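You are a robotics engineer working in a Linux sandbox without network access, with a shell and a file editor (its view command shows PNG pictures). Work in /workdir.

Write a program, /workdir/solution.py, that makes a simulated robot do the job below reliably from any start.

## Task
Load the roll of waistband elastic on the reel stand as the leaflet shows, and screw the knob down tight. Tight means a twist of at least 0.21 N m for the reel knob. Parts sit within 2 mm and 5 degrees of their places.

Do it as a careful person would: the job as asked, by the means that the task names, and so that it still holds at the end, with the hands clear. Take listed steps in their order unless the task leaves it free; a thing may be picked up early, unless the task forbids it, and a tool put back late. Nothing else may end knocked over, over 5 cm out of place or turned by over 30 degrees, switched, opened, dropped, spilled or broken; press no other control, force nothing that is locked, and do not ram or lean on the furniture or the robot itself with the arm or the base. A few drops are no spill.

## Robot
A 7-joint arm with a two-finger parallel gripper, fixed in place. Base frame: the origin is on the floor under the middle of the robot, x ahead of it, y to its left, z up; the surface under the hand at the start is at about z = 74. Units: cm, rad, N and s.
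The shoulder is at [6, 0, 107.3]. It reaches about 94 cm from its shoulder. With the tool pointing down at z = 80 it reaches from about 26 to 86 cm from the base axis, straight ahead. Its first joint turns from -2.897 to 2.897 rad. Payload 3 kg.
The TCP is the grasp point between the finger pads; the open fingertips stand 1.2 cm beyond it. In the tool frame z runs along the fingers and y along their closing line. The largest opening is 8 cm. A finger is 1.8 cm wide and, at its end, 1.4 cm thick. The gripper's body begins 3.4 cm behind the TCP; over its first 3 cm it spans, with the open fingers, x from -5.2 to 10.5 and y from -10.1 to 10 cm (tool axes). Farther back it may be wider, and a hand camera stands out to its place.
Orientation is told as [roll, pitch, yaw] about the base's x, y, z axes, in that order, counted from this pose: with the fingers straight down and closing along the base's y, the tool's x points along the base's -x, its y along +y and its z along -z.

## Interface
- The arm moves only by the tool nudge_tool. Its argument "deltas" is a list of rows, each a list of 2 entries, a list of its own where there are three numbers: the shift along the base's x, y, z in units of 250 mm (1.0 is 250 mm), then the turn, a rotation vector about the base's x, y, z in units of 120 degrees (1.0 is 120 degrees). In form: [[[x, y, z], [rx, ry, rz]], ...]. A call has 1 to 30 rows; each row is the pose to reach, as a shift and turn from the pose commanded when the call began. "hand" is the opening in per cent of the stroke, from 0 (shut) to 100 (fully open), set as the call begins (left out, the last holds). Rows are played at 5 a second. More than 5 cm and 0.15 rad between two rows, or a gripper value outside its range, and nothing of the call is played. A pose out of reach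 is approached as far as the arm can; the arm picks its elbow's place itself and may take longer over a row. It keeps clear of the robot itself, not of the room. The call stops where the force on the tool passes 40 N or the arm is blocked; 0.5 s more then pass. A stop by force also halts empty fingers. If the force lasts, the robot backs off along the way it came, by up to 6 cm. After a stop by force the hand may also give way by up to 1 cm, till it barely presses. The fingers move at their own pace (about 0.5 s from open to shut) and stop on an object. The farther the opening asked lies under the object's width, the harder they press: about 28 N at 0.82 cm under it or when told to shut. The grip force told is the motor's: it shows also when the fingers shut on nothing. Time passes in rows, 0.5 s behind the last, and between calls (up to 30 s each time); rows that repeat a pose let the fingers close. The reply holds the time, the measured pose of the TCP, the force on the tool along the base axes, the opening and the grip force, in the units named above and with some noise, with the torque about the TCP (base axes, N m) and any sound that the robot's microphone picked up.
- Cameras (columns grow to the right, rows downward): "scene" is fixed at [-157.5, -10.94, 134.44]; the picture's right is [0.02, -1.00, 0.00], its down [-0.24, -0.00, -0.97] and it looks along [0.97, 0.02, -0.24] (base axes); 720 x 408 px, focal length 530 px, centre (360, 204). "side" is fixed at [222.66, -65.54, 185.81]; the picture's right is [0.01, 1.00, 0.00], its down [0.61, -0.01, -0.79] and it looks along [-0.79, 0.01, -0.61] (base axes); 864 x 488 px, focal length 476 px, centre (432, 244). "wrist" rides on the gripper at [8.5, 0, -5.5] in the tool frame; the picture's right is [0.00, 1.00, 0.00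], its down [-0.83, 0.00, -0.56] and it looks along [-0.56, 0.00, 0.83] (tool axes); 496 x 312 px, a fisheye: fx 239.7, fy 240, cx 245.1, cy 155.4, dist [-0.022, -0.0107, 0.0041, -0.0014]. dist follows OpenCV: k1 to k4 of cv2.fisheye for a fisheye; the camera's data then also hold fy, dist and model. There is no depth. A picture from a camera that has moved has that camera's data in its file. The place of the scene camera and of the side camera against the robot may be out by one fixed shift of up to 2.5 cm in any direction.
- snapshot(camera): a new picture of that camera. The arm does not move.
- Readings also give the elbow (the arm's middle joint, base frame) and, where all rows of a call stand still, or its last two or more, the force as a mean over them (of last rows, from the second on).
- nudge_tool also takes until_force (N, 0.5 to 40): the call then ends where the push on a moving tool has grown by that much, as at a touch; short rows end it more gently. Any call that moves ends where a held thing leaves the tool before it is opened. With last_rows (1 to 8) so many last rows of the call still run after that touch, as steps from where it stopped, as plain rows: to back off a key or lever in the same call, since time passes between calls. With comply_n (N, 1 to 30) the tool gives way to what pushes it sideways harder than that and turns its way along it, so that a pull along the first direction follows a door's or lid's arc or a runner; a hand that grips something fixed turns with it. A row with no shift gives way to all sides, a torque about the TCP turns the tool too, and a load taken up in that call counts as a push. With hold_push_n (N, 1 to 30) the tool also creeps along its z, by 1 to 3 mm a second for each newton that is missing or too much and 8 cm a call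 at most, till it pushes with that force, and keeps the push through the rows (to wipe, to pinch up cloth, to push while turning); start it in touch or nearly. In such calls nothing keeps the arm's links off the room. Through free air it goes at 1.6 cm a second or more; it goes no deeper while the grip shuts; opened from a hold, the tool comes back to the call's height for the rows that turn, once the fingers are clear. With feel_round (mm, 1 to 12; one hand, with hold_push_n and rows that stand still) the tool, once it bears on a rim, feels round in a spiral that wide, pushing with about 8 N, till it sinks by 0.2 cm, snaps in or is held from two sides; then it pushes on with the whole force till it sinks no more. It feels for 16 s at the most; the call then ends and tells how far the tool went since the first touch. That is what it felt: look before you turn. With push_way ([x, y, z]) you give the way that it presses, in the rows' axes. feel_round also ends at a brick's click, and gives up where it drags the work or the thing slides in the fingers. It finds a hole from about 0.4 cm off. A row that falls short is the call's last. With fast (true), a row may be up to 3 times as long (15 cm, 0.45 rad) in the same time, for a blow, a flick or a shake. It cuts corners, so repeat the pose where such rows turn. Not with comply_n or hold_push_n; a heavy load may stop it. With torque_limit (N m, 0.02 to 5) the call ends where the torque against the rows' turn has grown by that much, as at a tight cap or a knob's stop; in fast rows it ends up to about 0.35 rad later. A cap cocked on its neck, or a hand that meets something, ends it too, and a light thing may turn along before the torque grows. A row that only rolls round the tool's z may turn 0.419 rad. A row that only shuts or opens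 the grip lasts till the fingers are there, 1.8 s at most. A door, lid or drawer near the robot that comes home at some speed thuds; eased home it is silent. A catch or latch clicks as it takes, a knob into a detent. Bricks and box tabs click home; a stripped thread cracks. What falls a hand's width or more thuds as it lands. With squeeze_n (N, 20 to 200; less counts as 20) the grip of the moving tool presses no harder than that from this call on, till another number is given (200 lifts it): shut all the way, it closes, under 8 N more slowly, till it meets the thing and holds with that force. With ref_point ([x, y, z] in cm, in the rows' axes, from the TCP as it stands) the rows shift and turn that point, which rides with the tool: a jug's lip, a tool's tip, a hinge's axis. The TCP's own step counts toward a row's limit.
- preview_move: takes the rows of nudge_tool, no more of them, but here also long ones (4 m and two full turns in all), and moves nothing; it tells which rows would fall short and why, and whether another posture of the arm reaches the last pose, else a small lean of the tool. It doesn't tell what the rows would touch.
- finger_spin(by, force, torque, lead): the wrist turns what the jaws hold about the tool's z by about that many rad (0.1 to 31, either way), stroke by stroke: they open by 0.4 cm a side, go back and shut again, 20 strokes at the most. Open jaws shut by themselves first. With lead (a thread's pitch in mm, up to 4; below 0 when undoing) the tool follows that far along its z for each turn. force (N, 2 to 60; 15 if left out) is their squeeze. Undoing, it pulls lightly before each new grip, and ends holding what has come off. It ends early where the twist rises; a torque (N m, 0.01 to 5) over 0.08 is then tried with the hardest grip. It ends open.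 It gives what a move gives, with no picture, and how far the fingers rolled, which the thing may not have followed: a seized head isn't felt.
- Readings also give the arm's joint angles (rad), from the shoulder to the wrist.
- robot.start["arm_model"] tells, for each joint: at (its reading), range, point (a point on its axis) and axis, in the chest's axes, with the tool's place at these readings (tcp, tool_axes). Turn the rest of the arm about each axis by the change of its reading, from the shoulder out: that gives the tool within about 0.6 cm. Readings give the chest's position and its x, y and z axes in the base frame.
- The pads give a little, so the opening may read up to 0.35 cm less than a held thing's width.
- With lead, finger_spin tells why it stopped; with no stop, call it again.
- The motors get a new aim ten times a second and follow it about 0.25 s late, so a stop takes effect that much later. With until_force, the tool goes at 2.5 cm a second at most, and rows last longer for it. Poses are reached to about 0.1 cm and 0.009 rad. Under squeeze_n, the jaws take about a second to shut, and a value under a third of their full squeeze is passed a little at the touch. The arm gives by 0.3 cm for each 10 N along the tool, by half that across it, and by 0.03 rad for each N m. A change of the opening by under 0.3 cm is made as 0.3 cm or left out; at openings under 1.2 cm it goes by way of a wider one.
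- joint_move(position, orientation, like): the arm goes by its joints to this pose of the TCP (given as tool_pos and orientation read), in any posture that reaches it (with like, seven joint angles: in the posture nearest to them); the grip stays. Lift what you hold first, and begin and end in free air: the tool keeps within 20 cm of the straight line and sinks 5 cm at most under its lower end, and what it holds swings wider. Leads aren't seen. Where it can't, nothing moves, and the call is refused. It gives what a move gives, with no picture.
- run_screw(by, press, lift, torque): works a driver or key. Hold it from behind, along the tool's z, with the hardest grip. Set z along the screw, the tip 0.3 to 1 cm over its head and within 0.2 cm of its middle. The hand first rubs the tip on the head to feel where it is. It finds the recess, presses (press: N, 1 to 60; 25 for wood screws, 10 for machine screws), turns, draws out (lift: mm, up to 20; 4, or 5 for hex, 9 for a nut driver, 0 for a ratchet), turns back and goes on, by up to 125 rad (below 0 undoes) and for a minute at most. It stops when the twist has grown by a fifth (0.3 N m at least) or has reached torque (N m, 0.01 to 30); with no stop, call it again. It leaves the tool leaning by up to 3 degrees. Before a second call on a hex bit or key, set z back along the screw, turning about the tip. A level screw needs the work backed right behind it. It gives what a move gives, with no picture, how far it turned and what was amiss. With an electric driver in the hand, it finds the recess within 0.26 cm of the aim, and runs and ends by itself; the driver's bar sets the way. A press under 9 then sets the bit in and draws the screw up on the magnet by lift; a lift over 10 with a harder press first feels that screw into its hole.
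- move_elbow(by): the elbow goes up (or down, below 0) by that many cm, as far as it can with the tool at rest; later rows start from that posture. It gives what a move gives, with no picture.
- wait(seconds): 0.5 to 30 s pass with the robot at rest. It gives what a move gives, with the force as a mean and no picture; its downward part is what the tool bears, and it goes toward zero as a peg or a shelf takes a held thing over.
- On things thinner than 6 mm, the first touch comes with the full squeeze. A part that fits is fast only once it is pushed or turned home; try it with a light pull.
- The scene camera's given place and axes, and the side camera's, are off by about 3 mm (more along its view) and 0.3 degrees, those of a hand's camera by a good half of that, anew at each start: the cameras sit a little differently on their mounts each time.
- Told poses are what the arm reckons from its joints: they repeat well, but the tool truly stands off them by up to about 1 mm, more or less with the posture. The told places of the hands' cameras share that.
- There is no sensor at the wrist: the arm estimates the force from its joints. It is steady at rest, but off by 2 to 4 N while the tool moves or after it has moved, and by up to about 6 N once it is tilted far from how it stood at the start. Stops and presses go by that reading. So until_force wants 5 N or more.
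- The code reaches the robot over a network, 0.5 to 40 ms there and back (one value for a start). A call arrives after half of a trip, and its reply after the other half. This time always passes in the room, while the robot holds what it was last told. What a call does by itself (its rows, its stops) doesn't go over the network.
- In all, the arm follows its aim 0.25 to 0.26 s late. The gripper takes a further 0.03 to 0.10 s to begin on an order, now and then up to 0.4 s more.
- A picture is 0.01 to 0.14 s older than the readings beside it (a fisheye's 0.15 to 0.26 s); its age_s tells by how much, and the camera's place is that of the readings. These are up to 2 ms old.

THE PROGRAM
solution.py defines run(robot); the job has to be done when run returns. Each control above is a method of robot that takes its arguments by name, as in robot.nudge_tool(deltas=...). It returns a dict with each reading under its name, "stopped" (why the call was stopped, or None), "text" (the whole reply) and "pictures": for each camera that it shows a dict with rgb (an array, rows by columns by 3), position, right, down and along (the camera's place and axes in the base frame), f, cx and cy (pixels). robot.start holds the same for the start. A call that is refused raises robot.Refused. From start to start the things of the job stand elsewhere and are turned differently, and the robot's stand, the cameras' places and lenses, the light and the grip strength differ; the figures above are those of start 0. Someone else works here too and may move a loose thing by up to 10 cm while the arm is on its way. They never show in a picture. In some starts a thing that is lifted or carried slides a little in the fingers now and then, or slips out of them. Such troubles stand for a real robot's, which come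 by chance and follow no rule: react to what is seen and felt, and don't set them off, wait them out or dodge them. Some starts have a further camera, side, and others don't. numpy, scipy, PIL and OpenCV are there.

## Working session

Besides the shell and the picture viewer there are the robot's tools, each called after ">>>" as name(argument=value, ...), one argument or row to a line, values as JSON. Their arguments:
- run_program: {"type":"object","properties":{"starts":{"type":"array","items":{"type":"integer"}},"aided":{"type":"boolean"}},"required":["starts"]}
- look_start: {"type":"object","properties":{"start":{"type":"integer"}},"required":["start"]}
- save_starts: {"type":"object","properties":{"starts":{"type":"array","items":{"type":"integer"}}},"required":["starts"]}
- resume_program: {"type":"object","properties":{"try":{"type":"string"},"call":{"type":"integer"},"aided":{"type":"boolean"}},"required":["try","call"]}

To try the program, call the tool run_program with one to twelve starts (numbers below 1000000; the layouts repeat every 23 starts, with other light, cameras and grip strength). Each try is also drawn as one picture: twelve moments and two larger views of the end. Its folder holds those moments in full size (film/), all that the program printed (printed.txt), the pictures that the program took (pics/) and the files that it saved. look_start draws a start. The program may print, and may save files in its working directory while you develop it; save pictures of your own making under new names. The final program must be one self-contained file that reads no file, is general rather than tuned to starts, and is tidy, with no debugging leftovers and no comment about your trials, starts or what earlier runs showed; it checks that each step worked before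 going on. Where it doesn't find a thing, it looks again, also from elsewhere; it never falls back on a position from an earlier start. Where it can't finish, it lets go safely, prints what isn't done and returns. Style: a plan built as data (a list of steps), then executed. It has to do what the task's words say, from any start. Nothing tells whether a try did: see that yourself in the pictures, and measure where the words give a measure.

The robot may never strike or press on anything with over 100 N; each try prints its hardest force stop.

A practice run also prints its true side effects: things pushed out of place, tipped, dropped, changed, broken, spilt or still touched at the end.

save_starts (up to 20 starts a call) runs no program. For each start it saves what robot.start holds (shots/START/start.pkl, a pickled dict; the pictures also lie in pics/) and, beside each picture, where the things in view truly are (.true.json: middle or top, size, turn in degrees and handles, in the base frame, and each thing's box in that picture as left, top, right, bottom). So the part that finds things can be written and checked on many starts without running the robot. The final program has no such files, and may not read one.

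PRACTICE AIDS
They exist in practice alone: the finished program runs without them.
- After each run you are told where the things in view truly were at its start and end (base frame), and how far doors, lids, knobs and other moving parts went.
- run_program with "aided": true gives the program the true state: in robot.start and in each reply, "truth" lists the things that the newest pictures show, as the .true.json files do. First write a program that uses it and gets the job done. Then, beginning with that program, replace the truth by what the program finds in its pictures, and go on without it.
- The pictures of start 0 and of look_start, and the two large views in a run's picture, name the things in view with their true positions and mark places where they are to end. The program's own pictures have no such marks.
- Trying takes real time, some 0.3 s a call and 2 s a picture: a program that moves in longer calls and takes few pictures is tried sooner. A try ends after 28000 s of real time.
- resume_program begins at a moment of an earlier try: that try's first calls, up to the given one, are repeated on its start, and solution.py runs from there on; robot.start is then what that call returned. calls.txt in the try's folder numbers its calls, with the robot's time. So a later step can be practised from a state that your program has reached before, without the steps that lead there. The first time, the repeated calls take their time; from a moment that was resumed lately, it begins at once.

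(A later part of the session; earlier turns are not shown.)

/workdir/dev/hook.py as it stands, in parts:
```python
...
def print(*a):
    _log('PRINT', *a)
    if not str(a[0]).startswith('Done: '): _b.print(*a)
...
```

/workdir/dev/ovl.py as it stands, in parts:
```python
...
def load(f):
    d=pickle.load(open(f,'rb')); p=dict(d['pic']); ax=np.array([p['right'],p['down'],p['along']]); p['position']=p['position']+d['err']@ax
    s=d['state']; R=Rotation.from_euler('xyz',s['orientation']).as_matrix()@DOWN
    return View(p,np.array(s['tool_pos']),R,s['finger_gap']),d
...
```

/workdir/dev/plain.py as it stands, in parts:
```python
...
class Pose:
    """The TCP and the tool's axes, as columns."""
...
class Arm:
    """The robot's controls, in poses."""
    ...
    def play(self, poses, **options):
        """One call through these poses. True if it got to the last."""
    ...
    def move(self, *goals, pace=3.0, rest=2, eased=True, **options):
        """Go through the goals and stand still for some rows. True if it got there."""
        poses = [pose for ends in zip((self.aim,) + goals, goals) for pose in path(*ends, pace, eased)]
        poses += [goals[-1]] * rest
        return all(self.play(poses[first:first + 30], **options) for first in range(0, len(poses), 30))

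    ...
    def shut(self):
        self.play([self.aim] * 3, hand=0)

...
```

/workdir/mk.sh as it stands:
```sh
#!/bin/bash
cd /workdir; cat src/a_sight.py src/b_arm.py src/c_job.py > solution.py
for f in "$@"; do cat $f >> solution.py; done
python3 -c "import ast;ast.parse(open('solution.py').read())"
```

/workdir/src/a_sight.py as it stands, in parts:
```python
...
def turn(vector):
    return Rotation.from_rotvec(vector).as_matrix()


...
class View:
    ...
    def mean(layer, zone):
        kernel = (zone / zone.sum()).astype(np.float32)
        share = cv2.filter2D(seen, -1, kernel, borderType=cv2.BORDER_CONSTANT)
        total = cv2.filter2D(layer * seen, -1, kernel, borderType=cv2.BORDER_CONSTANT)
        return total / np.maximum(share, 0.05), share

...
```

```bash
cd /workdir && tail -40 dev/exp_knob.py | cut -c1-220; grep -l "rose to the torque" runs/*/printed.txt | head; for f in $(grep -l "rose to the torque" runs/*/printed.txt | head -3); do echo == $f; tail -25 $f | cut -c1-200; done
```

```text
_lying = knob_lying
def knob_lying(views, middle):
    s = _lying(views, middle); t = _T.get('reel knob')
    _log('   LYING', s and (s.at(1.05).round(2), 'tilt %.0f' % np.degrees(np.arccos(s.axis[2])), 'az %.0f' % np.degrees(np.arctan2(s.axis[1], s.axis[0])), 'q %.2f' % s.quality), 'true', t and (t['centre'], t['tilt'], t['
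    return s
def _restore(self, err=(0.21, -0.04, 0.15)):
    self.arm.camera_error = np.array(err)
    P = lambda *a: np.array(a, float)
    self.known = {STAND: Spot(P(64.72, -40.41, 73.96), UP), UPPER: Spot(P(70.5, -19.5, 74.8), UP), KNOB: Spot(P(55.3, -63.7, 74.8), UP)}
    self.stack = [STAND, LOWER, CORE, ROLL]; self.laid_out = {LOWER: P(54.5, -19.5, 74.8)}
    self.stand_is_under(STAND, self.known[STAND])
def _shove(self, spin, sign):
    c = self.known[STAND].foot; pose = posed(c, spin).at_height(80.0); way = sign * pose.axes[:, 0]
    self.go_over(pose.shifted(7.2 * way).at_height(CLEAR), hand=0)
    self.travel(pose.shifted(7.2 * way))
    self.arm.move(pose.shifted(6.0 * way), pace=0.2, eased=False); self.arm.move(pose.shifted(7.2 * way), pace=0.4)
def _topple(self, spin, tip, toward, heading, speed):
    self.pick(KNOB, self.knob_in_the_open())
    _log('PRINT upright and taken')
    stand = self.known[STAND].foot
    way = np.array([np.cos(heading), np.sin(heading), 0])
    pose = posed(stand - toward * way, spin, tip=np.radians(tip)).at_height(79.6)
    self.carry(self.arm.aim.at_height(CLEAR), drawn_in(self.arm.aim), drawn_in(pose), pose.shifted(-2 * speed * way).at_height(CLEAR), pose.shifted(-2 * speed * way))
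    self.known[KNOB], self.held = Spot(np.r_[pose.point[:2], TABLE], UP), None
    self.arm.play([pose.shifted(speed * k * way) for k in (0, 0.3)], hand=100)
    self.arm.move(self.arm.aim.at_height(CLEAR + 2))
    _log('PRINT toppled', spin, tip)
def _last(self): self.pick(KNOB, self.knob_in_the_open()); self.set_down(self.taken_at[KNOB])
def _flip(self):
    self.spin = 0.0
    l = self.knob_pose(self.find(KNOB)); _log('PRINT flipping')
    if abs(l.axis[2]) < 0.3: self.right_knob(Spot(l.at(2.8), -l.axis))
def _lean(self, tip, x, y, z, spin):
    self.pick(KNOB, self.knob_in_the_open()); _log('PRINT upright and taken')
    pose = posed(np.array([x, y, z], float), spin, tip=np.radians(tip))
    self.carry(self.arm.aim.at_height(CLEAR), drawn_in(self.arm.aim), drawn_in(pose)); self.set_down(pose)
ATTEMPTS = 4
PLAN = (Step('restore', _restore), Step('upper', Job.mount, (UPPER,)), Step('topple', _topple, (0.8, 72, 22, -1.3, 1)), Step('flip', _flip),
        Step('on the reel', _lean, (50, 62.0, -37.0, 82.0, 1.57)), Step('fasten', Job.start_knob))
runs/007_start20/printed.txt
runs/012_start5/printed.txt
== runs/007_start20/printed.txt
fingers rolled: 15.708
strokes: 6
spin -> [60.4, -24.05, 83.88] [-0.002, 0.003, 0.328] F [-1.0, 0.8, 1.2] M [-0.09, 0.04, -0.11] gap 4.77 0.0 stop the twist at the wrist rose to the torque asked for t 269.0 {'fingers rolled': 4.084, '
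    reel knob [60.4, -24.1, 82.9] yaw -86.0 tilt 0 [81.9, 84.0]
    reel stand [60.4, -24.1, 78.4] yaw -83.0 tilt 0 [74.0, 82.8]
    upper flange [60.4, -24.1, 80.8] yaw -109.0 tilt 0 [79.8, 81.9]
clock: 269.0
tool_pos: [60.4, -24.05, 83.88]
orientation: [-0.002, 0.003, 0.328]
force: [-1.0, 0.8, 1.2]
mean force: [-0.95, 0.61, 1.4]
torque: [-0.09, 0.04, -0.11]
finger_gap: 4.77
grasp_force: 0.0
joint angles: [-0.405, 0.485, -0.012, 2.049, 0.003, 0.609, -0.745]
elbow: [26.2, -8.82, 131.4]
chest position: [0.02, -0.01, 107.3]
chest axes: [[1.0, 0.0, 0.0], [0.0, 1.0, 0.0], [0.0, 0.0, 1.0]]
fingers rolled: 4.084
strokes: 4
stopped: the twist at the wrist rose to the torque asked for
go [ 60.4 -24.1  90. ] {} -> [60.36, -24.14, 90.02] [-0.002, 0.003, 0.328] F [0.3, 0.8, -0.5] M [0.05, 0.18, -0.08] gap 4.77 0.1 stop None t 270.4 {}
    reel knob [60.4, -24.1, 82.9] yaw -86.0 tilt 0 [81.9, 84.0]
    reel stand [60.4, -24.1, 78.4] yaw -83.0 tilt 0 [74.0, 82.8]
    upper flange [60.4, -24.1, 80.8] yaw -109.0 tilt 0 [79.8, 81.9]
== runs/012_start5/printed.txt
begin rolled None strokes None t 310.8 stop None Mz -0.03 [(' knob', -18.0, [63.7, -24.6, 83.0], 81.9), ('stand', -84.0, [63.7, -24.6, 78.4], 74.0), ('lange', -109.0, [63.7, -24.6, 80.8], 79.8)]
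torque 0.07 rolled 0.559 strokes 2 t 333.8 stop the twist at the wrist rose to the torque asked for Mz -0.04 [(' knob', -63.0, [63.7, -24.6, 82.9], 81.9), ('stand', -84.0, [63.7, -24.6, 78.4], 74.0), 
torque 0.15 rolled 0.175 strokes 2 t 345.7 stop the twist at the wrist rose to the torque asked for Mz -0.1 [(' knob', -81.0, [63.7, -24.6, 82.9], 81.9), ('stand', -84.0, [63.7, -24.6, 78.4], 74.0), (
torque 0.21 rolled 0.0 strokes 2 t 357.1 stop the twist at the wrist rose to the torque asked for Mz -0.04 [(' knob', -82.0, [63.7, -24.6, 82.9], 81.9), ('stand', -84.0, [63.7, -24.6, 78.4], 74.0), ('
torque 0.3 rolled 0.017 strokes 2 t 369.2 stop the twist at the wrist rose to the torque asked for Mz 0.03 [(' knob', -87.0, [63.7, -24.6, 82.9], 81.9), ('stand', -84.0, [63.7, -24.6, 78.4], 74.0), ('
    ['clock: 369.2', 'tool_pos: [63.64, -24.57, 83.77]', 'orientation: [0.002, 0.0, 0.316]', 'force: [-0.2, 1.6, -0.1]', 'mean force: [-0.37, 1.29, -0.05]', 'torque: [-0.09, 0.03, 0.03]', 'finger_gap:
torque 0.3 rolled 0.017 strokes 2 t 380.8 stop the twist at the wrist rose to the torque asked for Mz -0.11 [(' knob', -90.0, [63.7, -24.6, 82.9], 81.9), ('stand', -84.0, [63.7, -24.6, 78.4], 74.0), (
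    ['clock: 380.8', 'tool_pos: [63.65, -24.57, 83.77]', 'orientation: [0.002, 0.0, 0.263]', 'force: [-0.2, 0.2, 0.3]', 'mean force: [-0.3, 0.57, 0.04]', 'torque: [0.06, 0.06, -0.11]', 'finger_gap: 4.
torque 0.4 rolled 1.501 strokes 2 t 389.1 stop None Mz -0.02 [(' knob', -111.0, [63.7, -24.6, 82.9], 81.9), ('stand', -85.0, [63.7, -24.6, 78.4], 74.0), ('lange', -110.0, [63.7, -24.6, 80.8], 79.8)]
torque 0.55 rolled 1.501 strokes 2 t 405.3 stop None Mz 0.02 [(' knob', -113.0, [63.6, -24.6, 82.9], 81.9), ('stand', -86.0, [63.6, -24.6, 78.4], 74.0), ('lange', -111.0, [63.7, -24.6, 80.8], 79.8)]
torque 0.8 rolled 1.501 strokes 2 t 420.0 stop None Mz -0.01 [(' knob', -118.0, [63.5, -24.7, 82.9], 81.9), ('stand', -89.0, [63.5, -24.7, 78.4], 74.0), ('lange', -114.0, [63.5, -24.7, 80.8], 79.8)]
torque 1.2 rolled 1.501 strokes 2 t 440.5 stop None Mz -0.06 [(' knob', -119.0, [63.4, -24.7, 82.9], 81.9), ('stand', -90.0, [63.4, -24.7, 78.4], 74.0), ('lange', -115.0, [63.4, -24.7, 80.8], 79.8)]
    ['clock: 440.5', 'tool_pos: [63.47, -24.6, 84.04]', 'orientation: [-0.003, 0.0, -1.967]', 'force: [0.0, 1.5, -1.1]', 'mean force: [-0.92, 0.58, -1.3]', 'torque: [-0.14, 0.08, -0.06]', 'finger_gap:
```

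```bash
cd /workdir && python3 - <<'E'
import pickle,glob
fs=sorted(glob.glob('runs/034_start2003/snap_*.pkl'))
d=pickle.load(open(fs[-1],'rb'))
for t in d['truth']:
    if 'knob' in t['name'] or 'stand' in t['name']: print(t)
E
ls runs/036_start2043; tail -8 runs/036_start2043/calls.txt | cut -c1-200; cat runs/036_start2043/printed.txt | tail; grep -rl "0\.43" runs/*/*.txt runs/*/*.json 2>/dev/null | grep -v log.txt | grep -v calls | head -5
```

```text
{'name': 'reel stand', 'centre': [63.9, -25.1, 78.4], 'size': [14.4, 14.4, 8.8], 'yaw': -95.0, 'tilt': 0, 'foot_top_z': [74.0, 82.8]}
{'name': 'reel knob', 'centre': [63.9, -25.1, 82.9], 'size': [3.2, 3.2, 2.1], 'yaw': 39.0, 'tilt': 0, 'foot_top_z': [81.9, 84.0]}
calls.txt
film
film.png
log.txt
pics
printed.txt
snap_000.pkl
snap_001.pkl
snap_002.pkl
snap_003.pkl
snap_004.pkl
snap_005.pkl
snap_006.pkl
snap_007.pkl
snap_008.pkl
snap_009.pkl
snap_010.pkl
snap_011.pkl
snap_012.pkl
snap_013.pkl
snap_014.pkl
snap_015.pkl
snap_016.pkl
snap_017.pkl
snap_018.pkl
snap_019.pkl
snap_020.pkl
snap_021.pkl
snap_022.pkl
snap_023.pkl
snap_024.pkl
snap_025.pkl
snap_026.pkl
snap_027.pkl
snap_028.pkl
snap_029.pkl
snap_030.pkl
snap_031.pkl
snap_032.pkl
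snap_033.pkl
snap_034.pkl
snap_035.pkl
snap_036.pkl
snap_037.pkl
snap_038.pkl
snap_039.pkl
snap_040.pkl
snap_041.pkl
snap_042.pkl
snap_043.pkl
snap_044.pkl
solution.py
109 313.5 s nudge_tool
110 336.8 s finger_spin
111 337.5 s nudge_tool
112 337.6 s snapshot
113 339.1 s nudge_tool
114 340.6 s nudge_tool
115 340.6 s snapshot
116 342.8 s nudge_tool
runs/004_start5/printed.txt
runs/005_start20/printed.txt
runs/007_start20/printed.txt
runs/008_start20/printed.txt
runs/016_start5/printed.txt
```

```bash
cd /workdir && cat > dev/exp_tight.py <<'E'


def run(robot):
    arm = Arm(robot)
    def yaw():
        t = {x['name']: x['yaw'] for x in robot.snapshot(camera='wrist')['truth']}
        return t.get('reel knob'), t.get('reel stand')
    def sweep(steps, see):
        out = []
        for k in range(steps):
            arm.play([Pose(arm.aim.point, arm.aim.axes @ turn([0, 0, 0.02]))] * 4)
            r = robot.wait(seconds=1.0)
            out.append('%.2f' % r['torque'][2] + (' (%s/%s)' % yaw() if see else ''))
        return '  '.join(out)
    print('begin', yaw())
    print('open  ', sweep(5, False))
    arm.shut(); print('shut', arm.gap, yaw(), robot.wait(seconds=1.0)['torque'][2])
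    print('grip  ', sweep(12, True))
E
./mk.sh dev/exp_tight.py; for s in 036_start2043 036_start2042 035_start2026; do grep finger_spin runs/$s/calls.txt | tail -1; done
```

```text
110 336.8 s finger_spin
116 345.3 s finger_spin
112 330.3 s finger_spin
```

>>> resume_program(
  try="036_start2043",
  call=112,
  aided=true,
)

```text
start 2043: the program ran to its end; ended at 389 s after 50 calls; force stops 0; side effects: reel knob is still touched; picture: runs/037_start2043/film.png
truly, at the start (base frame, cm): reel stand middle [58.3, -25.6, 78.4], turned -91.0 degrees; lower flange middle [50.4, -5.6, 76.1], turned 17.0 degrees; reel core middle [53.5, -41.0, 76.0], turned -90.0 degrees; elastic roll middle [67.9, -42.2, 76.0], turned 74.0 degrees; upper flange middle [70.9, 4.5, 75.8], turned -84.0 degrees; reel knob middle [53.5, -49.0, 75.8], turned -90.0 degrees; flange board middle [62.5, -4.5, 74.4], turned -90.0 degrees
truly, at the end (base frame, cm): reel stand middle [58.3, -25.6, 78.4], turned -91.0 degrees; lower flange middle [58.3, -25.6, 78.3], turned -5.0 degrees; reel core middle [58.3, -25.7, 78.5], turned -76.0 degrees; elastic roll middle [58.2, -25.6, 78.5], turned 82.0 degrees; upper flange middle [58.3, -25.6, 80.8], turned -115.0 degrees; reel knob middle [58.3, -25.6, 82.9], turned -132.0 degrees; elastic board middle [61.0, -44.5, 74.4], turned -90.0 degrees; flange board middle [62.5, -4.5, 74.4], turned -90.0 degrees; leaflet middle [89.5, -24.5, 87.3], turned -90.0 degrees
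begin (-119.0, -91.0)
open   -0.01  -0.12  -0.09  -0.11  -0.14
shut 3.08 (-119.0, -91.0) 0.09
grip   0.05 (-120.0/-91.0)  0.18 (-121.0/-91.0)  0.02 (-122.0/-91.0)  0.27 (-123.0/-91.0)  0.07 (-124.0/-91.0)  0.34 (-125.0/-91.0)  0.42 (-127.0/-91.0)  0.47 (-128.0/-91.0)  0.51 (-129.0/-91.0)  0.11 (-130.0/-91.0)  0.32 (-131.0/-91.0)  0.43 (-132.0/-91.0)
```

```bash
cd /workdir && ls runs | head -40 | tr '\n' ' '; for d in runs/013* runs/014* runs/015* runs/016* runs/017*; do echo "== $d"; head -c 2600 $d/printed.txt | cut -c1-420; done 2>/dev/null | head -90
```

```text
004_start5 005_start20 006_start20 007_start20 008_start20 009_start46 009_start48 009_start56 009_start59 009_start61 009_start65 010_start46 010_start48 010_start59 010_start61 011_start5 011_start59 012_start5 013_start5 014_start5 015_start70 015_start73 015_start75 015_start78 015_start79 015_start83 015_start88 015_start90 016_start5 017_start1000 017_start1001 017_start1002 017_start1003 017_start1004 017_start1005 018_start1002 019_start1002 020_start1002 021_start83 022_start1006 == runs/013_start5
open yaw 11.5 Mz -0.09 gap 4.76 grip 0.1   [('knob', -18.0), ('ange', -109.0)]
shut yaw 11.5 Mz -0.08 gap 3.14 grip 24.1   [('knob', -18.0), ('ange', -109.0)]
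step 1 yaw 2.8 Mz -0.13 gap 3.14 grip 23.4   [('knob', -26.0), ('ange', -109.0)]
step 2 yaw -5.7 Mz -0.1 gap 3.14 grip 22.5   [('knob', -35.0), ('ange', -109.0)]
step 3 yaw -14.6 Mz -0.05 gap 3.14 grip 22.6   [('knob', -44.0), ('ange', -109.0)]
step 4 yaw -23.1 Mz -0.01 gap 3.14 grip 23.1   [('knob', -52.0), ('ange', -109.0)]
step 5 yaw -26.5 Mz -0.14 gap 3.14 grip 23.1   [('knob', -56.0), ('ange', -109.0)]
step 6 yaw -29.8 Mz 0.03 gap 3.14 grip 22.3   [('knob', -59.0), ('ange', -109.0)]
step 7 yaw -33.3 Mz 0.02 gap 3.14 grip 22.8   [('knob', -62.0), ('ange', -109.0)]
step 8 yaw -36.6 Mz 0.04 gap 3.14 grip 23.0   [('knob', -65.0), ('ange', -109.0)]
step 9 yaw -39.9 Mz 0.17 gap 3.14 grip 24.1   [('knob', -69.0), ('ange', -109.0)]
step 10 yaw -43.3 Mz 0.1 gap 3.14 grip 23.1   [('knob', -72.0), ('ange', -109.0)]
step 11 yaw -46.8 Mz 0.08 gap 3.14 grip 22.9   [('knob', -74.0), ('ange', -109.0)]
step 12 yaw -50.4 Mz -0.11 gap 3.12 grip 22.2   [('knob', -74.0), ('ange', -109.0)]
step 13 yaw -53.6 Mz 0.02 gap 3.08 grip 22.0   [('knob', -74.0), ('ange', -109.0)]
step 14 yaw -57.3 Mz 0.07 gap 3.06 grip 20.8   [('knob', -74.0), ('ange', -109.0)]
step 15 yaw -60.6 Mz 0.11 gap 3.06 grip 20.8   [('knob', -77.0), ('ange', -109.0)]
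step 16 yaw -63.9 Mz 0.17 gap 3.06 grip 20.7   [('knob', -81.0), ('ange', -109.0)]
step 17 yaw -67.3 Mz 0.07 gap 3.06 grip 20.7   [('knob', -84.0), ('ange', -110.0)]
step 18 yaw -70.5 Mz 0.26 gap 3.06 grip 21.0   [('knob', -87.0), ('ange', -110.0)]
step 19 yaw -74.1 Mz 0.27 gap 3.06 grip 21.6   [('knob', -90.0), ('ange', -110.0)]
step 20 yaw -77.5 Mz 0.28 gap 3.06 grip 21.3   [('knob', -93.0), ('ange', -110.0)]
step 21 yaw -81.1 Mz 0.33 gap 3.06 grip 20.5   [('knob', -96.0), ('ange', -110.0)]
step 22 yaw -84.4 Mz 0.4 gap 3.06 grip 20.7   [('knob', -99.0), ('ange', -110.0)]
step 23 yaw -87.8 Mz 0.42 gap 3.06 grip 21.1   [('knob', -102.0), ('ange', -110.0)]
step 24 yaw -91.1 Mz 0.33 gap 3.06 grip 20.9   [('knob', -105.0), ('ange', -110.0)]
step 25 yaw -94.5 Mz 0.25 gap 3.06 grip 21.0   [('knob', -107.0), ('ange', -112.0)]
step 26 yaw -98.0 Mz 0.24 gap 3.08 grip 20.9   [('knob', -110.0), ('ange', -114.0)]
opened yaw -98.8 Mz -0.03 gap 4.76 grip 0.1   [('knob', -110.0), ('ange', -114.0)]
== runs/014_start5
begin [63.64, -24.52, 85.17] F [0.2, 1.3, -1.1]   t 150.6 [('knob', [63.8, -24.6, 84.3], 83.3, 0), ('ange', [63.7, -24.6, 80.8], 79.8, 0)]
over [0.15, 0, 0] [63.76, -24.51, 85.16] F [-0.1, 1.8, -0.8]   t 151.8 [('knob', [63.9, -24.6, 84.3], 83.3, 0), ('ange', [63.7, -24.6, 80.8], 79.8, 0)]
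   touch [63.66, -24.52, 84.52] F [-2.5, 1.2, 1.0] stopped in row 4: the force on the tool changed by as much as was aske  t 153.2 [('knob', [63.7, -24.6, 83.7], 82.6, 0), ('ange', [63.7, -24.6, 80.8], 79.8, 0)]
over [0.25, 0, 0] [64.0, -24.51, 85.14] F [-0.7, -0.3, -0.3]   t 155.2 [('knob', [64.0, -24.6, 84.3], 83.3, 0), ('ange', [63.7, -24.6, 80.8], 79.8, 0)]
   touch [64.0, -24.51, 84.68] F [-0.6, 0.4, 0.7] stopped in row 5: the force on the tool changed by as much as was aske  t 156.7 [('knob', [64.0, -24.6, 83.8], 82.8, 0), ('ange', [63.7, -24.6, 80.8], 79.8, 0)]
over [0.35, 0, 0] [64.02, -24.52, 85.14] F [0.2, 1.2, -1.2]   t 158.5 [('knob', [64.0, -24.6, 84.3], 83.3, 0), ('ange', [63.7, -24.6, 80.8], 79.8, 0)]
   touch [64.03, -24.52, 84.67] F [-0.1, 0.1, -2.0] stopped in row 5: the force on the tool changed by as much as was aske  t 160.0 [('knob', [64.1, -24.6, 83.8], 82.8, 0), ('ange', [63.7, -24.6, 80.8], 79.8, 0)]
over [0, -0.2, 0] [63.61, -24.69, 85.16] F [-0.6, 2.3, -2.2]   t 161.9 [('knob', [63.7, -24.7, 84.3], 83.3, 0), ('ange', [63.7, -24.6, 80.8], 79.8, 0)]
   touch [63.6, -24.78, 84.68] F [-1.1, 1.0, 1.1] stopped in row 4: the force on the tool changed by as much as was aske  t 163.3 [('knob', [63.6, -24.8, 83.8], 82.8, 0), ('ange', [63.7, -24.6, 80.8], 79.8, 0)]
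over [0, -0.3, 0] [63.6, -24.74, 85.15] F [-0.7, 0.7, 0.1]   t 165.1 [('knob', [63.6, -24.8, 84.3], 83.2, 0), ('ange', [63.7, -24.6, 80.8], 79.8, 0)]
   touch [63.65, -24.83, 84.67] F [-0.8, 0.3, 2.8] stopped in row 5: the force on the tool changed by as much as was aske  t 166.7 [('knob', [63.7, -24.9, 83.8], 82.8, 0), ('ange', [63.7, -24.6, 80.8], 79.8, 0)]
over [-0.3, 0, 0] [63.33, -24.46, 85.16] F [-2.5, 0.8, -0.9]   t 168.5 [('knob', [63.4, -24.5, 84.3], 83.3, 0), ('ange', [63.7, -24.6, 80.8], 79.8, 0)]
   touch [63.38, -24.43, 84.68] F [-1.3, 1.1, 0.7] stopped in row 5: the force on the tool changed by as much as was aske  t 170.0 [('knob', [63.4, -24.5, 83.8], 82.8, 0), ('ange', [63.7, -24.6, 80.8], 79.8, 0)]
0.4 touch [63.93, -24.59, 84.75] F [-0.6, -0.2, 0.9] stopped in row 4: the force on the tool passed its limit at 40 N (the   t 173.0 [('knob', [64.0, -24.6, 83.9], 82.9, 0), ('ange', [63.7, -24.6, 80.8], 79.8, 0)]
felt [63.76, -24.59, 84.51] F [-0.3, 0.1, 0.3] stopped in row 3: it
== runs/015_start70
knob over seat 0.6809142113846889
== runs/015_start73
Trying again: the lower flange is not in the jaws.
Trying again: the upper flange is not in the jaws.
knob over seat 0.6804891830601889
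== runs/015_start75
Trying again: the upper flange is not in the jaws.
knob over seat 0.6802605507318589
== runs/015_start78
knob over seat 0.6869123392850298
== runs/015_start79
knob over seat 0.6369715867690218
== runs/015_start83
Trying again: the reel knob is not in the jaws.
Trying again: the fingers met something on the way to the reel knob.
Trying again: the fingers met something on the way to the reel knob.
Trying again: the fingers met something on the way to the reel knob.
Trying again: the fingers met something on the way to the reel knob.
Trying again: the fingers met something on the way to the reel knob.
Trying again: the fingers met something on the way to the reel knob.
Trying again: the fingers met something on the way to the reel knob.
Stopped: too many setbacks. Not done: knob started.
== runs/015_start88
knob over seat 0.6405080059435306
== runs/015_start90
Trying again: the upper flange is not in the jaws.
knob over seat 0.6585755348850171
== runs/016_start5
  snap set ([75.1, -9.1, 75.8], 0, -52.0, [74.8, 76.9])
over -20 [60.02, 1.97, 79.35] F [-0.4, -0.1, 0.8] gap 3.56  q [-0.302, 0.511, 0.281, 2.201, 0.436, 0.518, -2.047]
   touch [60.08, 1.95, 76.22] F [-0.4, -1.6, 2.7] gap 3.56 stopped in row 16: the force on the tool changed by as much  q [-0.302, 0.595, 0.283, 2.173, 0.433, 0.466, -2.065]
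over -27 [59.94, 2.03, 79.29] F [-1.6, -0.1, 0.8] gap 3.56  q [-0.408, 0.543, 0.36, 2.176, 0.543, 0.583, -2.175]
   touch [60.01, 2.02, 76.28] F [-0.6, -0.8, 2.4] gap 3.56 stopped in row 16: the force on the tool changed by as much  q [-0.405, 0.621, 0.356, 2.149, 0.538, 0.532, -2.194]
over -34 [59.92, 2.07, 79.22] F [-0.7, -1.6, 1.6] gap 3.56  q [-0.494, 0.579, 0.412, 2.145, 0.616, 0.661, -2.267]
   touch [59.89, 2.02, 76.27] F [0.0, -1.3, 1.2] gap 3.56 stopped in row 15: the force on the tool changed by as much  q [-0.489, 0.654, 0.408, 2.121, 0.613, 0.614, -2.293]
over 45 [60.0, -8.97, 79.31] F [-1.1, 3.6, -0.6] gap 3.56  q [0.48, 0.665, -0.476, 2.063, -0.682, 0.801, -0.778]
   touch [60.04, -9.02, 76.29] F [-0.3, 3.6, 0.4] gap 3.54 stopped in row 15: the force on the tool changed by as much  q [0.464, 0.74, -0.461, 2.033, -0.679, 0.763, -0.75]
over 58 [60.04, -8.93, 79.29] F [-0.9, 2.7, -0.2] gap 3.56  q [0.564, 0.764, -0.499, 1.983, -0.763, 0.984, -0.675]
   touch [60.06, -8.93, 76.79] F [-0.9, 3.7, -1.0] gap 3.56 stopped in row 13: the force on the tool changed by as much  q [0.548, 0.824, -0.483, 1.955, -0.756, 0.96, -0.653]
over 66 [59.89, -9.04, 79.31] F [-0.8, 3.1, -0.9] gap 3.56  q [0.602, 0.831, -0.506, 1.934, -0.799, 1.094, -0.627]
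   touch [59.91, -9.08, 77.71] F [-1.0, 3.4, 0.1] gap 3.56 stopped in row 9: the force on the tool changed by as much a q [0.59, 0.867, -0.496, 1.915, -0.794, 1.08, -0.614]
over 74 [60.02, -8.97, 79.23] F [-1.6, 3.9, -0.9] gap 3.56  q [0.635, 0.915, -0.511, 1.868, -0.822, 1.215, -0.595]
   touch [60.09, -8.95, 78.57] F [-0.8, 4.0, 0.8] gap 3.56 stopped in row 5: the force on the tool changed by as much a q [0.63, 0.929, -0.506, 1.857, -0.819, 1.21, -0.592]
```

```bash
cd /workdir && cat > dev/exp_tight.py <<'E'


def run(robot):
    arm = Arm(robot)
    def yaw():
        t = {x['name']: x['yaw'] for x in robot.snapshot(camera='wrist')['truth']}
        return t['reel knob'] - t['reel stand'], t['reel stand']
    def roll(deg, n=1, rest=2):
        arm.play([Pose(arm.aim.point, arm.aim.axes @ turn([0, 0, np.radians(deg) * (k + 1) / n])) for k in range(n)] + [Pose(arm.aim.point, arm.aim.axes @ turn([0, 0, np.radians(deg)]))] * rest)
        return arm.reading['torque'][2]
    y0, s0 = yaw()
    over = arm.aim.point.copy()
    arm.shut(); roll(-75, 14)
    A, M, marks = [], [], []
    for k in range(54):
        M.append(roll(1.5)); A.append(-np.degrees(arm.reading['orientation'][2]))
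        if k % 6 == 5 or k == 0:
            y, s = yaw(); marks.append((A[-1], -((y - y0 + 180) % 360 - 180), s - s0))
    A = np.degrees(np.unwrap(np.radians(A))); M = np.array(M); marks = np.array(marks); marks[:, 0] = np.degrees(np.unwrap(np.radians(marks[:, 0])))
    K = np.interp(A, marks[:, 0], marks[:, 1])
    fit = least_squares(lambda x: x[0] + x[1] * np.maximum(K - x[2], 0) - M, [-0.1, 0.011, -30.0]).x
    print('knob', marks[:, 1], 'stand', marks[:, 2])
    print('M', np.round(M.reshape(-1, 3).mean(axis=1), 2))
    print('free %.3f slope %.4f seat at %.1f -> left at %.3f N m over free running' % (*fit, -fit[1] * fit[2]))
E
./mk.sh dev/exp_tight.py; for s in 035_start2020 035_start2028 036_start2041 035_start2030 036_start2040; do echo $s $(grep finger_spin runs/$s/calls.txt | tail -1); done
```

```text
035_start2020 157 423.7 s finger_spin
035_start2028 132 410.5 s finger_spin
036_start2041 115 384.5 s finger_spin
035_start2030 123 363.3 s finger_spin
036_start2040 114 358.3 s finger_spin
```

>>> resume_program(
  try="036_start2043",
  call=112,
  aided=true,
)

```text
start 2043: the program ran to its end; ended at 403 s after 67 calls; force stops 0; side effects: reel knob is still touched; picture: runs/038_start2043/film.png
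truly, at the start (base frame, cm): reel stand middle [58.3, -25.6, 78.4], turned -91.0 degrees; lower flange middle [50.4, -5.6, 76.1], turned 17.0 degrees; reel core middle [53.5, -41.0, 76.0], turned -90.0 degrees; elastic roll middle [67.9, -42.2, 76.0], turned 74.0 degrees; upper flange middle [70.9, 4.5, 75.8], turned -84.0 degrees; reel knob middle [53.5, -49.0, 75.8], turned -90.0 degrees; flange board middle [62.5, -4.5, 74.4], turned -90.0 degrees
truly, at the end (base frame, cm): reel stand middle [58.3, -25.6, 78.4], turned -91.0 degrees; lower flange middle [58.3, -25.6, 78.3], turned -5.0 degrees; elastic roll middle [58.2, -25.6, 78.5], turned 82.0 degrees; upper flange middle [58.3, -25.6, 80.8], turned -115.0 degrees; reel knob middle [58.3, -25.6, 82.9], turned -122.0 degrees; elastic board middle [61.0, -44.5, 74.4], turned -90.0 degrees; flange board middle [62.5, -4.5, 74.4], turned -90.0 degrees; leaflet middle [89.5, -24.5, 87.3], turned -90.0 degrees
knob [-74. -66. -58. -48. -40. -31. -22. -14.  -5.   3.] stand [0. 0. 0. 0. 0. 0. 0. 0. 0. 0.]
M [-0.08 -0.05 -0.1  -0.05 -0.01 -0.02 -0.   -0.08  0.04 -0.04 -0.12  0.04
  0.12  0.1   0.18  0.11  0.24  0.24]
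free -0.042 slope 0.0097 seat at -29.5 -> left at 0.285 N m over free running
```

>>> resume_program(
  try="035_start2020",
  call=159,
  aided=true,
)

```text
start 2020: the program ran to its end; ended at 491 s after 67 calls; force stops 0; side effects: reel knob is still touched; picture: runs/039_start2020/film.png
truly, at the start (base frame, cm): reel stand middle [58.3, -25.6, 78.4], turned -91.0 degrees; lower flange middle [50.4, -5.6, 76.1], turned 17.0 degrees; reel core middle [53.5, -41.0, 76.0], turned -90.0 degrees; elastic roll middle [67.9, -42.2, 76.0], turned 74.0 degrees; upper flange middle [70.9, 4.5, 75.8], turned -84.0 degrees; reel knob middle [53.5, -49.0, 75.8], turned -90.0 degrees; elastic board middle [61.0, -44.5, 74.4], turned -90.0 degrees; flange board middle [62.5, -4.5, 74.4], turned -90.0 degrees
truly, at the end (base frame, cm): reel stand middle [58.3, -25.6, 78.4], turned -94.0 degrees; lower flange middle [58.2, -25.6, 78.3], turned -7.0 degrees; reel core middle [58.3, -25.6, 78.5], turned -71.0 degrees; elastic roll middle [58.2, -25.6, 78.5], turned 78.0 degrees; upper flange middle [58.3, -25.6, 80.8], turned -118.0 degrees; reel knob middle [58.3, -25.6, 82.9], turned -116.0 degrees; elastic board middle [61.0, -44.5, 74.4], turned -90.0 degrees; flange board middle [62.5, -4.5, 74.4], turned -90.0 degrees; leaflet middle [89.5, -24.5, 87.3], turned -90.0 degrees
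knob [-73. -66. -57. -48. -38. -30. -21. -12.  -3.   4.] stand [ 0.  0.  0.  0.  0.  0.  0.  0.  0. -1.]
M [-0.03 -0.04 -0.06 -0.05  0.05  0.09  0.07  0.15  0.09  0.09 -0.02 -0.03
  0.03  0.09  0.16  0.43  0.37  0.3 ]
free 0.030 slope 0.0200 seat at -16.5 -> left at 0.329 N m over free running
```

>>> resume_program(
  try="035_start2028",
  call=134,
  aided=true,
)

```text
start 2028: the program ran to its end; ended at 477 s after 67 calls; force stops 0; side effects: reel knob is still touched; picture: runs/040_start2028/film.png
truly, at the start (base frame, cm): reel stand middle [63.4, -32.2, 78.4], turned -89.0 degrees; lower flange middle [50.9, -10.4, 76.1], turned -97.0 degrees; reel core middle [53.4, -47.9, 76.0], turned -92.0 degrees; elastic roll middle [70.1, -60.4, 76.0], turned -30.0 degrees; upper flange middle [69.4, -6.6, 75.8], turned -88.0 degrees; reel knob middle [53.6, -57.7, 75.8], turned -89.0 degrees; flange board middle [61.6, -14.2, 74.4], turned -88.0 degrees
truly, at the end (base frame, cm): reel stand middle [69.8, -34.1, 78.4], turned -94.0 degrees; lower flange middle [69.8, -34.1, 78.3], turned -115.0 degrees; reel core middle [69.8, -34.1, 78.5], turned -78.0 degrees; elastic roll middle [69.8, -34.1, 78.5], turned -21.0 degrees; upper flange middle [69.8, -34.1, 80.8], turned -114.0 degrees; reel knob middle [69.8, -34.1, 82.9], turned -122.0 degrees; leaflet middle [89.5, -34.5, 87.3], turned -90.0 degrees; elastic board middle [61.0, -53.0, 74.4], turned -89.0 degrees; flange board middle [61.6, -14.2, 74.4], turned -88.0 degrees
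knob [-63. -55. -46. -37. -28. -20. -11.  -2.   6.  15.] stand [0. 0. 0. 0. 0. 0. 0. 0. 0. 0.]
M [0.   0.02 0.04 0.   0.04 0.02 0.05 0.14 0.12 0.3  0.12 0.08 0.25 0.33
 0.46 0.38 0.43 0.57]
free 0.020 slope 0.0093 seat at -37.0 -> left at 0.344 N m over free running
```

>>> resume_program(
  try="036_start2041",
  call=117,
  aided=true,
)

```text
start 2041: the program ran to its end; ended at 452 s after 67 calls; force stops 0; side effects: reel knob is still touched; picture: runs/041_start2041/film.png
truly, at the start (base frame, cm): reel stand middle [61.3, -29.7, 78.4], turned -150.0 degrees; lower flange middle [51.3, -3.6, 76.1], turned -167.0 degrees; reel core middle [53.5, -46.0, 76.0], turned -90.0 degrees; elastic roll middle [65.5, -54.6, 76.0], turned -78.0 degrees; upper flange middle [70.5, -9.5, 75.8], turned -90.0 degrees; reel knob middle [53.5, -54.0, 75.8], turned -90.0 degrees; elastic board middle [61.0, -49.5, 74.4], turned -90.0 degrees
truly, at the end (base frame, cm): reel stand middle [61.3, -29.8, 78.4], turned -156.0 degrees; lower flange middle [61.3, -29.7, 78.3], turned 162.0 degrees; reel core middle [61.4, -29.8, 78.5], turned -81.0 degrees; elastic roll middle [61.4, -29.8, 78.5], turned -70.0 degrees; upper flange middle [61.2, -29.8, 80.8], turned -117.0 degrees; reel knob middle [61.3, -29.8, 82.9], turned -123.0 degrees; elastic board middle [61.0, -49.5, 74.4], turned -90.0 degrees; flange board middle [62.5, -9.5, 74.4], turned -90.0 degrees; leaflet middle [89.5, -29.5, 87.3], turned -90.0 degrees
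knob [-74. -67. -57. -48. -40. -31. -23. -14.  -6.   1.] stand [ 0.  0.  0.  0. -1. -1. -1. -1. -1. -2.]
M [0.18 0.1  0.15 0.15 0.19 0.01 0.09 0.08 0.07 0.12 0.16 0.31 0.34 0.32
 0.4  0.58 0.52 0.57]
free 0.113 slope 0.0141 seat at -34.0 -> left at 0.480 N m over free running
```

>>> resume_program(
  try="036_start2042",
  call=118,
  aided=true,
)

```text
start 2042: the program ran to its end; ended at 412 s after 67 calls; force stops 0; side effects: reel knob is still touched; picture: runs/042_start2042/film.png
truly, at the start (base frame, cm): reel stand middle [64.6, -34.5, 78.4], turned 149.0 degrees; lower flange middle [51.0, -7.4, 76.1], turned 122.0 degrees; reel core middle [53.5, -51.0, 76.0], turned -90.0 degrees; elastic roll middle [63.9, -61.5, 76.0], turned 176.0 degrees; upper flange middle [70.1, -6.0, 75.8], turned 2.0 degrees; reel knob middle [53.5, -59.0, 75.8], turned -90.0 degrees; flange board middle [61.6, -14.1, 74.4], turned -88.0 degrees
truly, at the end (base frame, cm): reel stand middle [56.1, -35.7, 78.4], turned 151.0 degrees; lower flange middle [56.1, -35.7, 78.3], turned 97.0 degrees; reel core middle [56.1, -35.7, 78.5], turned -79.0 degrees; elastic roll middle [56.2, -35.8, 78.5], turned -173.0 degrees; upper flange middle [56.1, -35.7, 80.8], turned -27.0 degrees; reel knob middle [56.1, -35.7, 82.9], turned -100.0 degrees; elastic board middle [61.0, -54.5, 74.4], turned -90.0 degrees; flange board middle [61.6, -14.1, 74.4], turned -88.0 degrees; leaflet middle [89.5, -34.5, 87.3], turned -90.0 degrees
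knob [-74. -66. -57. -48. -39. -30. -21. -13.  -4.   5.] stand [0. 0. 0. 0. 0. 0. 0. 0. 0. 0.]
M [-0.06  0.03 -0.06 -0.15 -0.18 -0.12 -0.24 -0.25 -0.22 -0.15 -0.16 -0.18
 -0.18 -0.07  0.02  0.1  -0.07  0.08]
free -0.145 slope 0.0084 seat at -22.4 -> left at 0.187 N m over free running
```

>>> resume_program(
  try="035_start2026",
  call=114,
  aided=true,
)

```text
start 2026: the program ran to its end; ended at 396 s after 67 calls; force stops 0; side effects: reel knob is still touched; picture: runs/043_start2026/film.png
truly, at the start (base frame, cm): reel stand middle [63.9, -25.1, 78.4], turned -94.0 degrees; lower flange middle [59.5, -4.5, 76.1], turned -90.0 degrees; reel core middle [58.5, -41.0, 76.0], turned -90.0 degrees; elastic roll middle [73.0, -54.1, 75.9], turned 166.0 degrees; upper flange middle [75.5, -4.5, 75.8], turned -90.0 degrees; reel knob middle [60.4, -48.5, 75.8], turned 8.0 degrees
truly, at the end (base frame, cm): reel stand middle [63.9, -25.1, 78.4], turned -94.0 degrees; lower flange middle [63.9, -25.1, 78.3], turned -109.0 degrees; reel core middle [63.9, -25.0, 78.5], turned -76.0 degrees; elastic roll middle [63.9, -25.0, 78.5], turned -179.0 degrees; upper flange middle [63.9, -25.2, 80.8], turned -110.0 degrees; reel knob middle [63.9, -25.1, 82.9], turned 5.0 degrees; elastic board middle [66.0, -44.5, 74.4], turned -90.0 degrees; flange board middle [67.5, -4.5, 74.4], turned -90.0 degrees; leaflet middle [94.5, -24.5, 87.3], turned -90.0 degrees
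knob [-74. -66. -57. -48. -39. -30. -21. -12.  -4.   5.] stand [0. 0. 0. 0. 0. 0. 0. 0. 0. 0.]
M [-0.04 -0.01  0.   -0.03 -0.09 -0.1  -0.1   0.02 -0.05 -0.09 -0.05 -0.09
 -0.04  0.03 -0.    0.14 -0.04  0.13]
free -0.052 slope 0.0052 seat at -23.8 -> left at 0.123 N m over free running
```

```bash
cd /workdir && cp dev/exp_tight.py dev/exp_fit.py && cat > dev/exp_noise.py <<'E'


def run(robot):
    arm = Arm(robot); np.set_printoptions(precision=2, suppress=True, linewidth=250)
    home = arm.aim
    def at(deg): return Pose(home.point, home.axes @ turn([0, 0, np.radians(deg)]))
    def sweep(rest):
        arm.move(at(-4), rest=2); out = []
        for k in range(20):
            arm.play([at(1.5 * k)] * rest); out.append(arm.reading['torque'][2])
        return np.array(out)
    print('rest ', np.array([robot.wait(seconds=0.5)['torque'][2] for _ in range(8)]))
    for rest in (2, 2, 2, 4):
        print('open ', sweep(rest))
    print('rest ', np.array([robot.wait(seconds=0.5)['torque'][2] for _ in range(8)]))
    arm.move(at(-4), rest=2); arm.play([at(-4)] * 3, hand=0); out = []
    for k in range(26):
        arm.play([at(1.5 * k)] * 2); out.append(arm.reading['torque'][2])
        if k % 5 == 0:
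            t = {x['name']: x['yaw'] for x in robot.snapshot(camera='wrist')['truth']}; print(k, t['reel knob'], t['reel stand'], arm.reading['force'], arm.reading['grasp_force'])
    print('grip ', np.array(out))
E
./mk.sh dev/exp_noise.py
```

```text
(no output)
```

>>> resume_program(
  try="035_start2026",
  call=114,
  aided=true,
)

```text
start 2026: the program ran to its end; ended at 463 s after 134 calls; force stops 0; side effects: reel knob is still touched; picture: runs/044_start2026/film.png
truly, at the start (base frame, cm): reel stand middle [63.9, -25.1, 78.4], turned -94.0 degrees; lower flange middle [59.5, -4.5, 76.1], turned -90.0 degrees; reel core middle [58.5, -41.0, 76.0], turned -90.0 degrees; elastic roll middle [73.0, -54.1, 75.9], turned 166.0 degrees; upper flange middle [75.5, -4.5, 75.8], turned -90.0 degrees; reel knob middle [60.4, -48.5, 75.8], turned 8.0 degrees
truly, at the end (base frame, cm): reel stand middle [64.0, -25.1, 78.4], turned -95.0 degrees; lower flange middle [64.0, -25.1, 78.3], turned -109.0 degrees; upper flange middle [64.0, -25.1, 80.8], turned -110.0 degrees; reel knob middle [64.0, -25.1, 82.9], turned -24.0 degrees; elastic board middle [66.0, -44.5, 74.4], turned -90.0 degrees; flange board middle [67.5, -4.5, 74.4], turned -90.0 degrees; leaflet middle [94.5, -24.5, 87.3], turned -90.0 degrees
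rest  [0.1  0.1  0.09 0.1  0.11 0.09 0.09 0.1 ]
open  [-0.1  -0.07 -0.03 -0.11 -0.02 -0.09 -0.05 -0.02 -0.05 -0.12 -0.1  -0.06 -0.14 -0.09 -0.02 -0.13 -0.06 -0.1  -0.06 -0.07]
open  [ 0.03 -0.06 -0.06 -0.04 -0.08 -0.04 -0.05  0.03  0.01 -0.02 -0.01  0.   -0.06 -0.04  0.02  0.02 -0.09 -0.07 -0.01 -0.09]
open  [ 0.09 -0.01 -0.14 -0.11 -0.1  -0.14  0.01  0.01 -0.06 -0.08 -0.05 -0.04 -0.03 -0.02 -0.13  0.02  0.   -0.07 -0.03 -0.09]
open  [ 0.01 -0.01  0.06 -0.1  -0.04  0.09 -0.18 -0.01  0.02  0.07 -0.13  0.04 -0.01  0.04 -0.02  0.    0.02  0.   -0.09 -0.01]
rest  [-0.01 -0.01  0.01  0.    0.    0.01  0.    0.  ]
0 9.0 -94.0 [-0.3, 1.0, 1.1] 39.5
5 3.0 -94.0 [1.0, 1.1, -0.1] 39.7
10 -4.0 -94.0 [-2.1, 0.8, 1.7] 38.9
15 -11.0 -94.0 [-2.4, -0.2, 1.1] 39.3
20 -18.0 -94.0 [-2.0, 0.4, 0.8] 39.4
25 -24.0 -95.0 [-1.0, 0.5, 1.2] 39.2
grip  [0.31 0.13 0.24 0.21 0.27 0.07 0.32 0.28 0.3  0.28 0.35 0.4  0.39 0.29 0.32 0.48 0.51 0.53 0.5  0.38 0.38 0.46 0.49 0.66 0.3  0.59]
```

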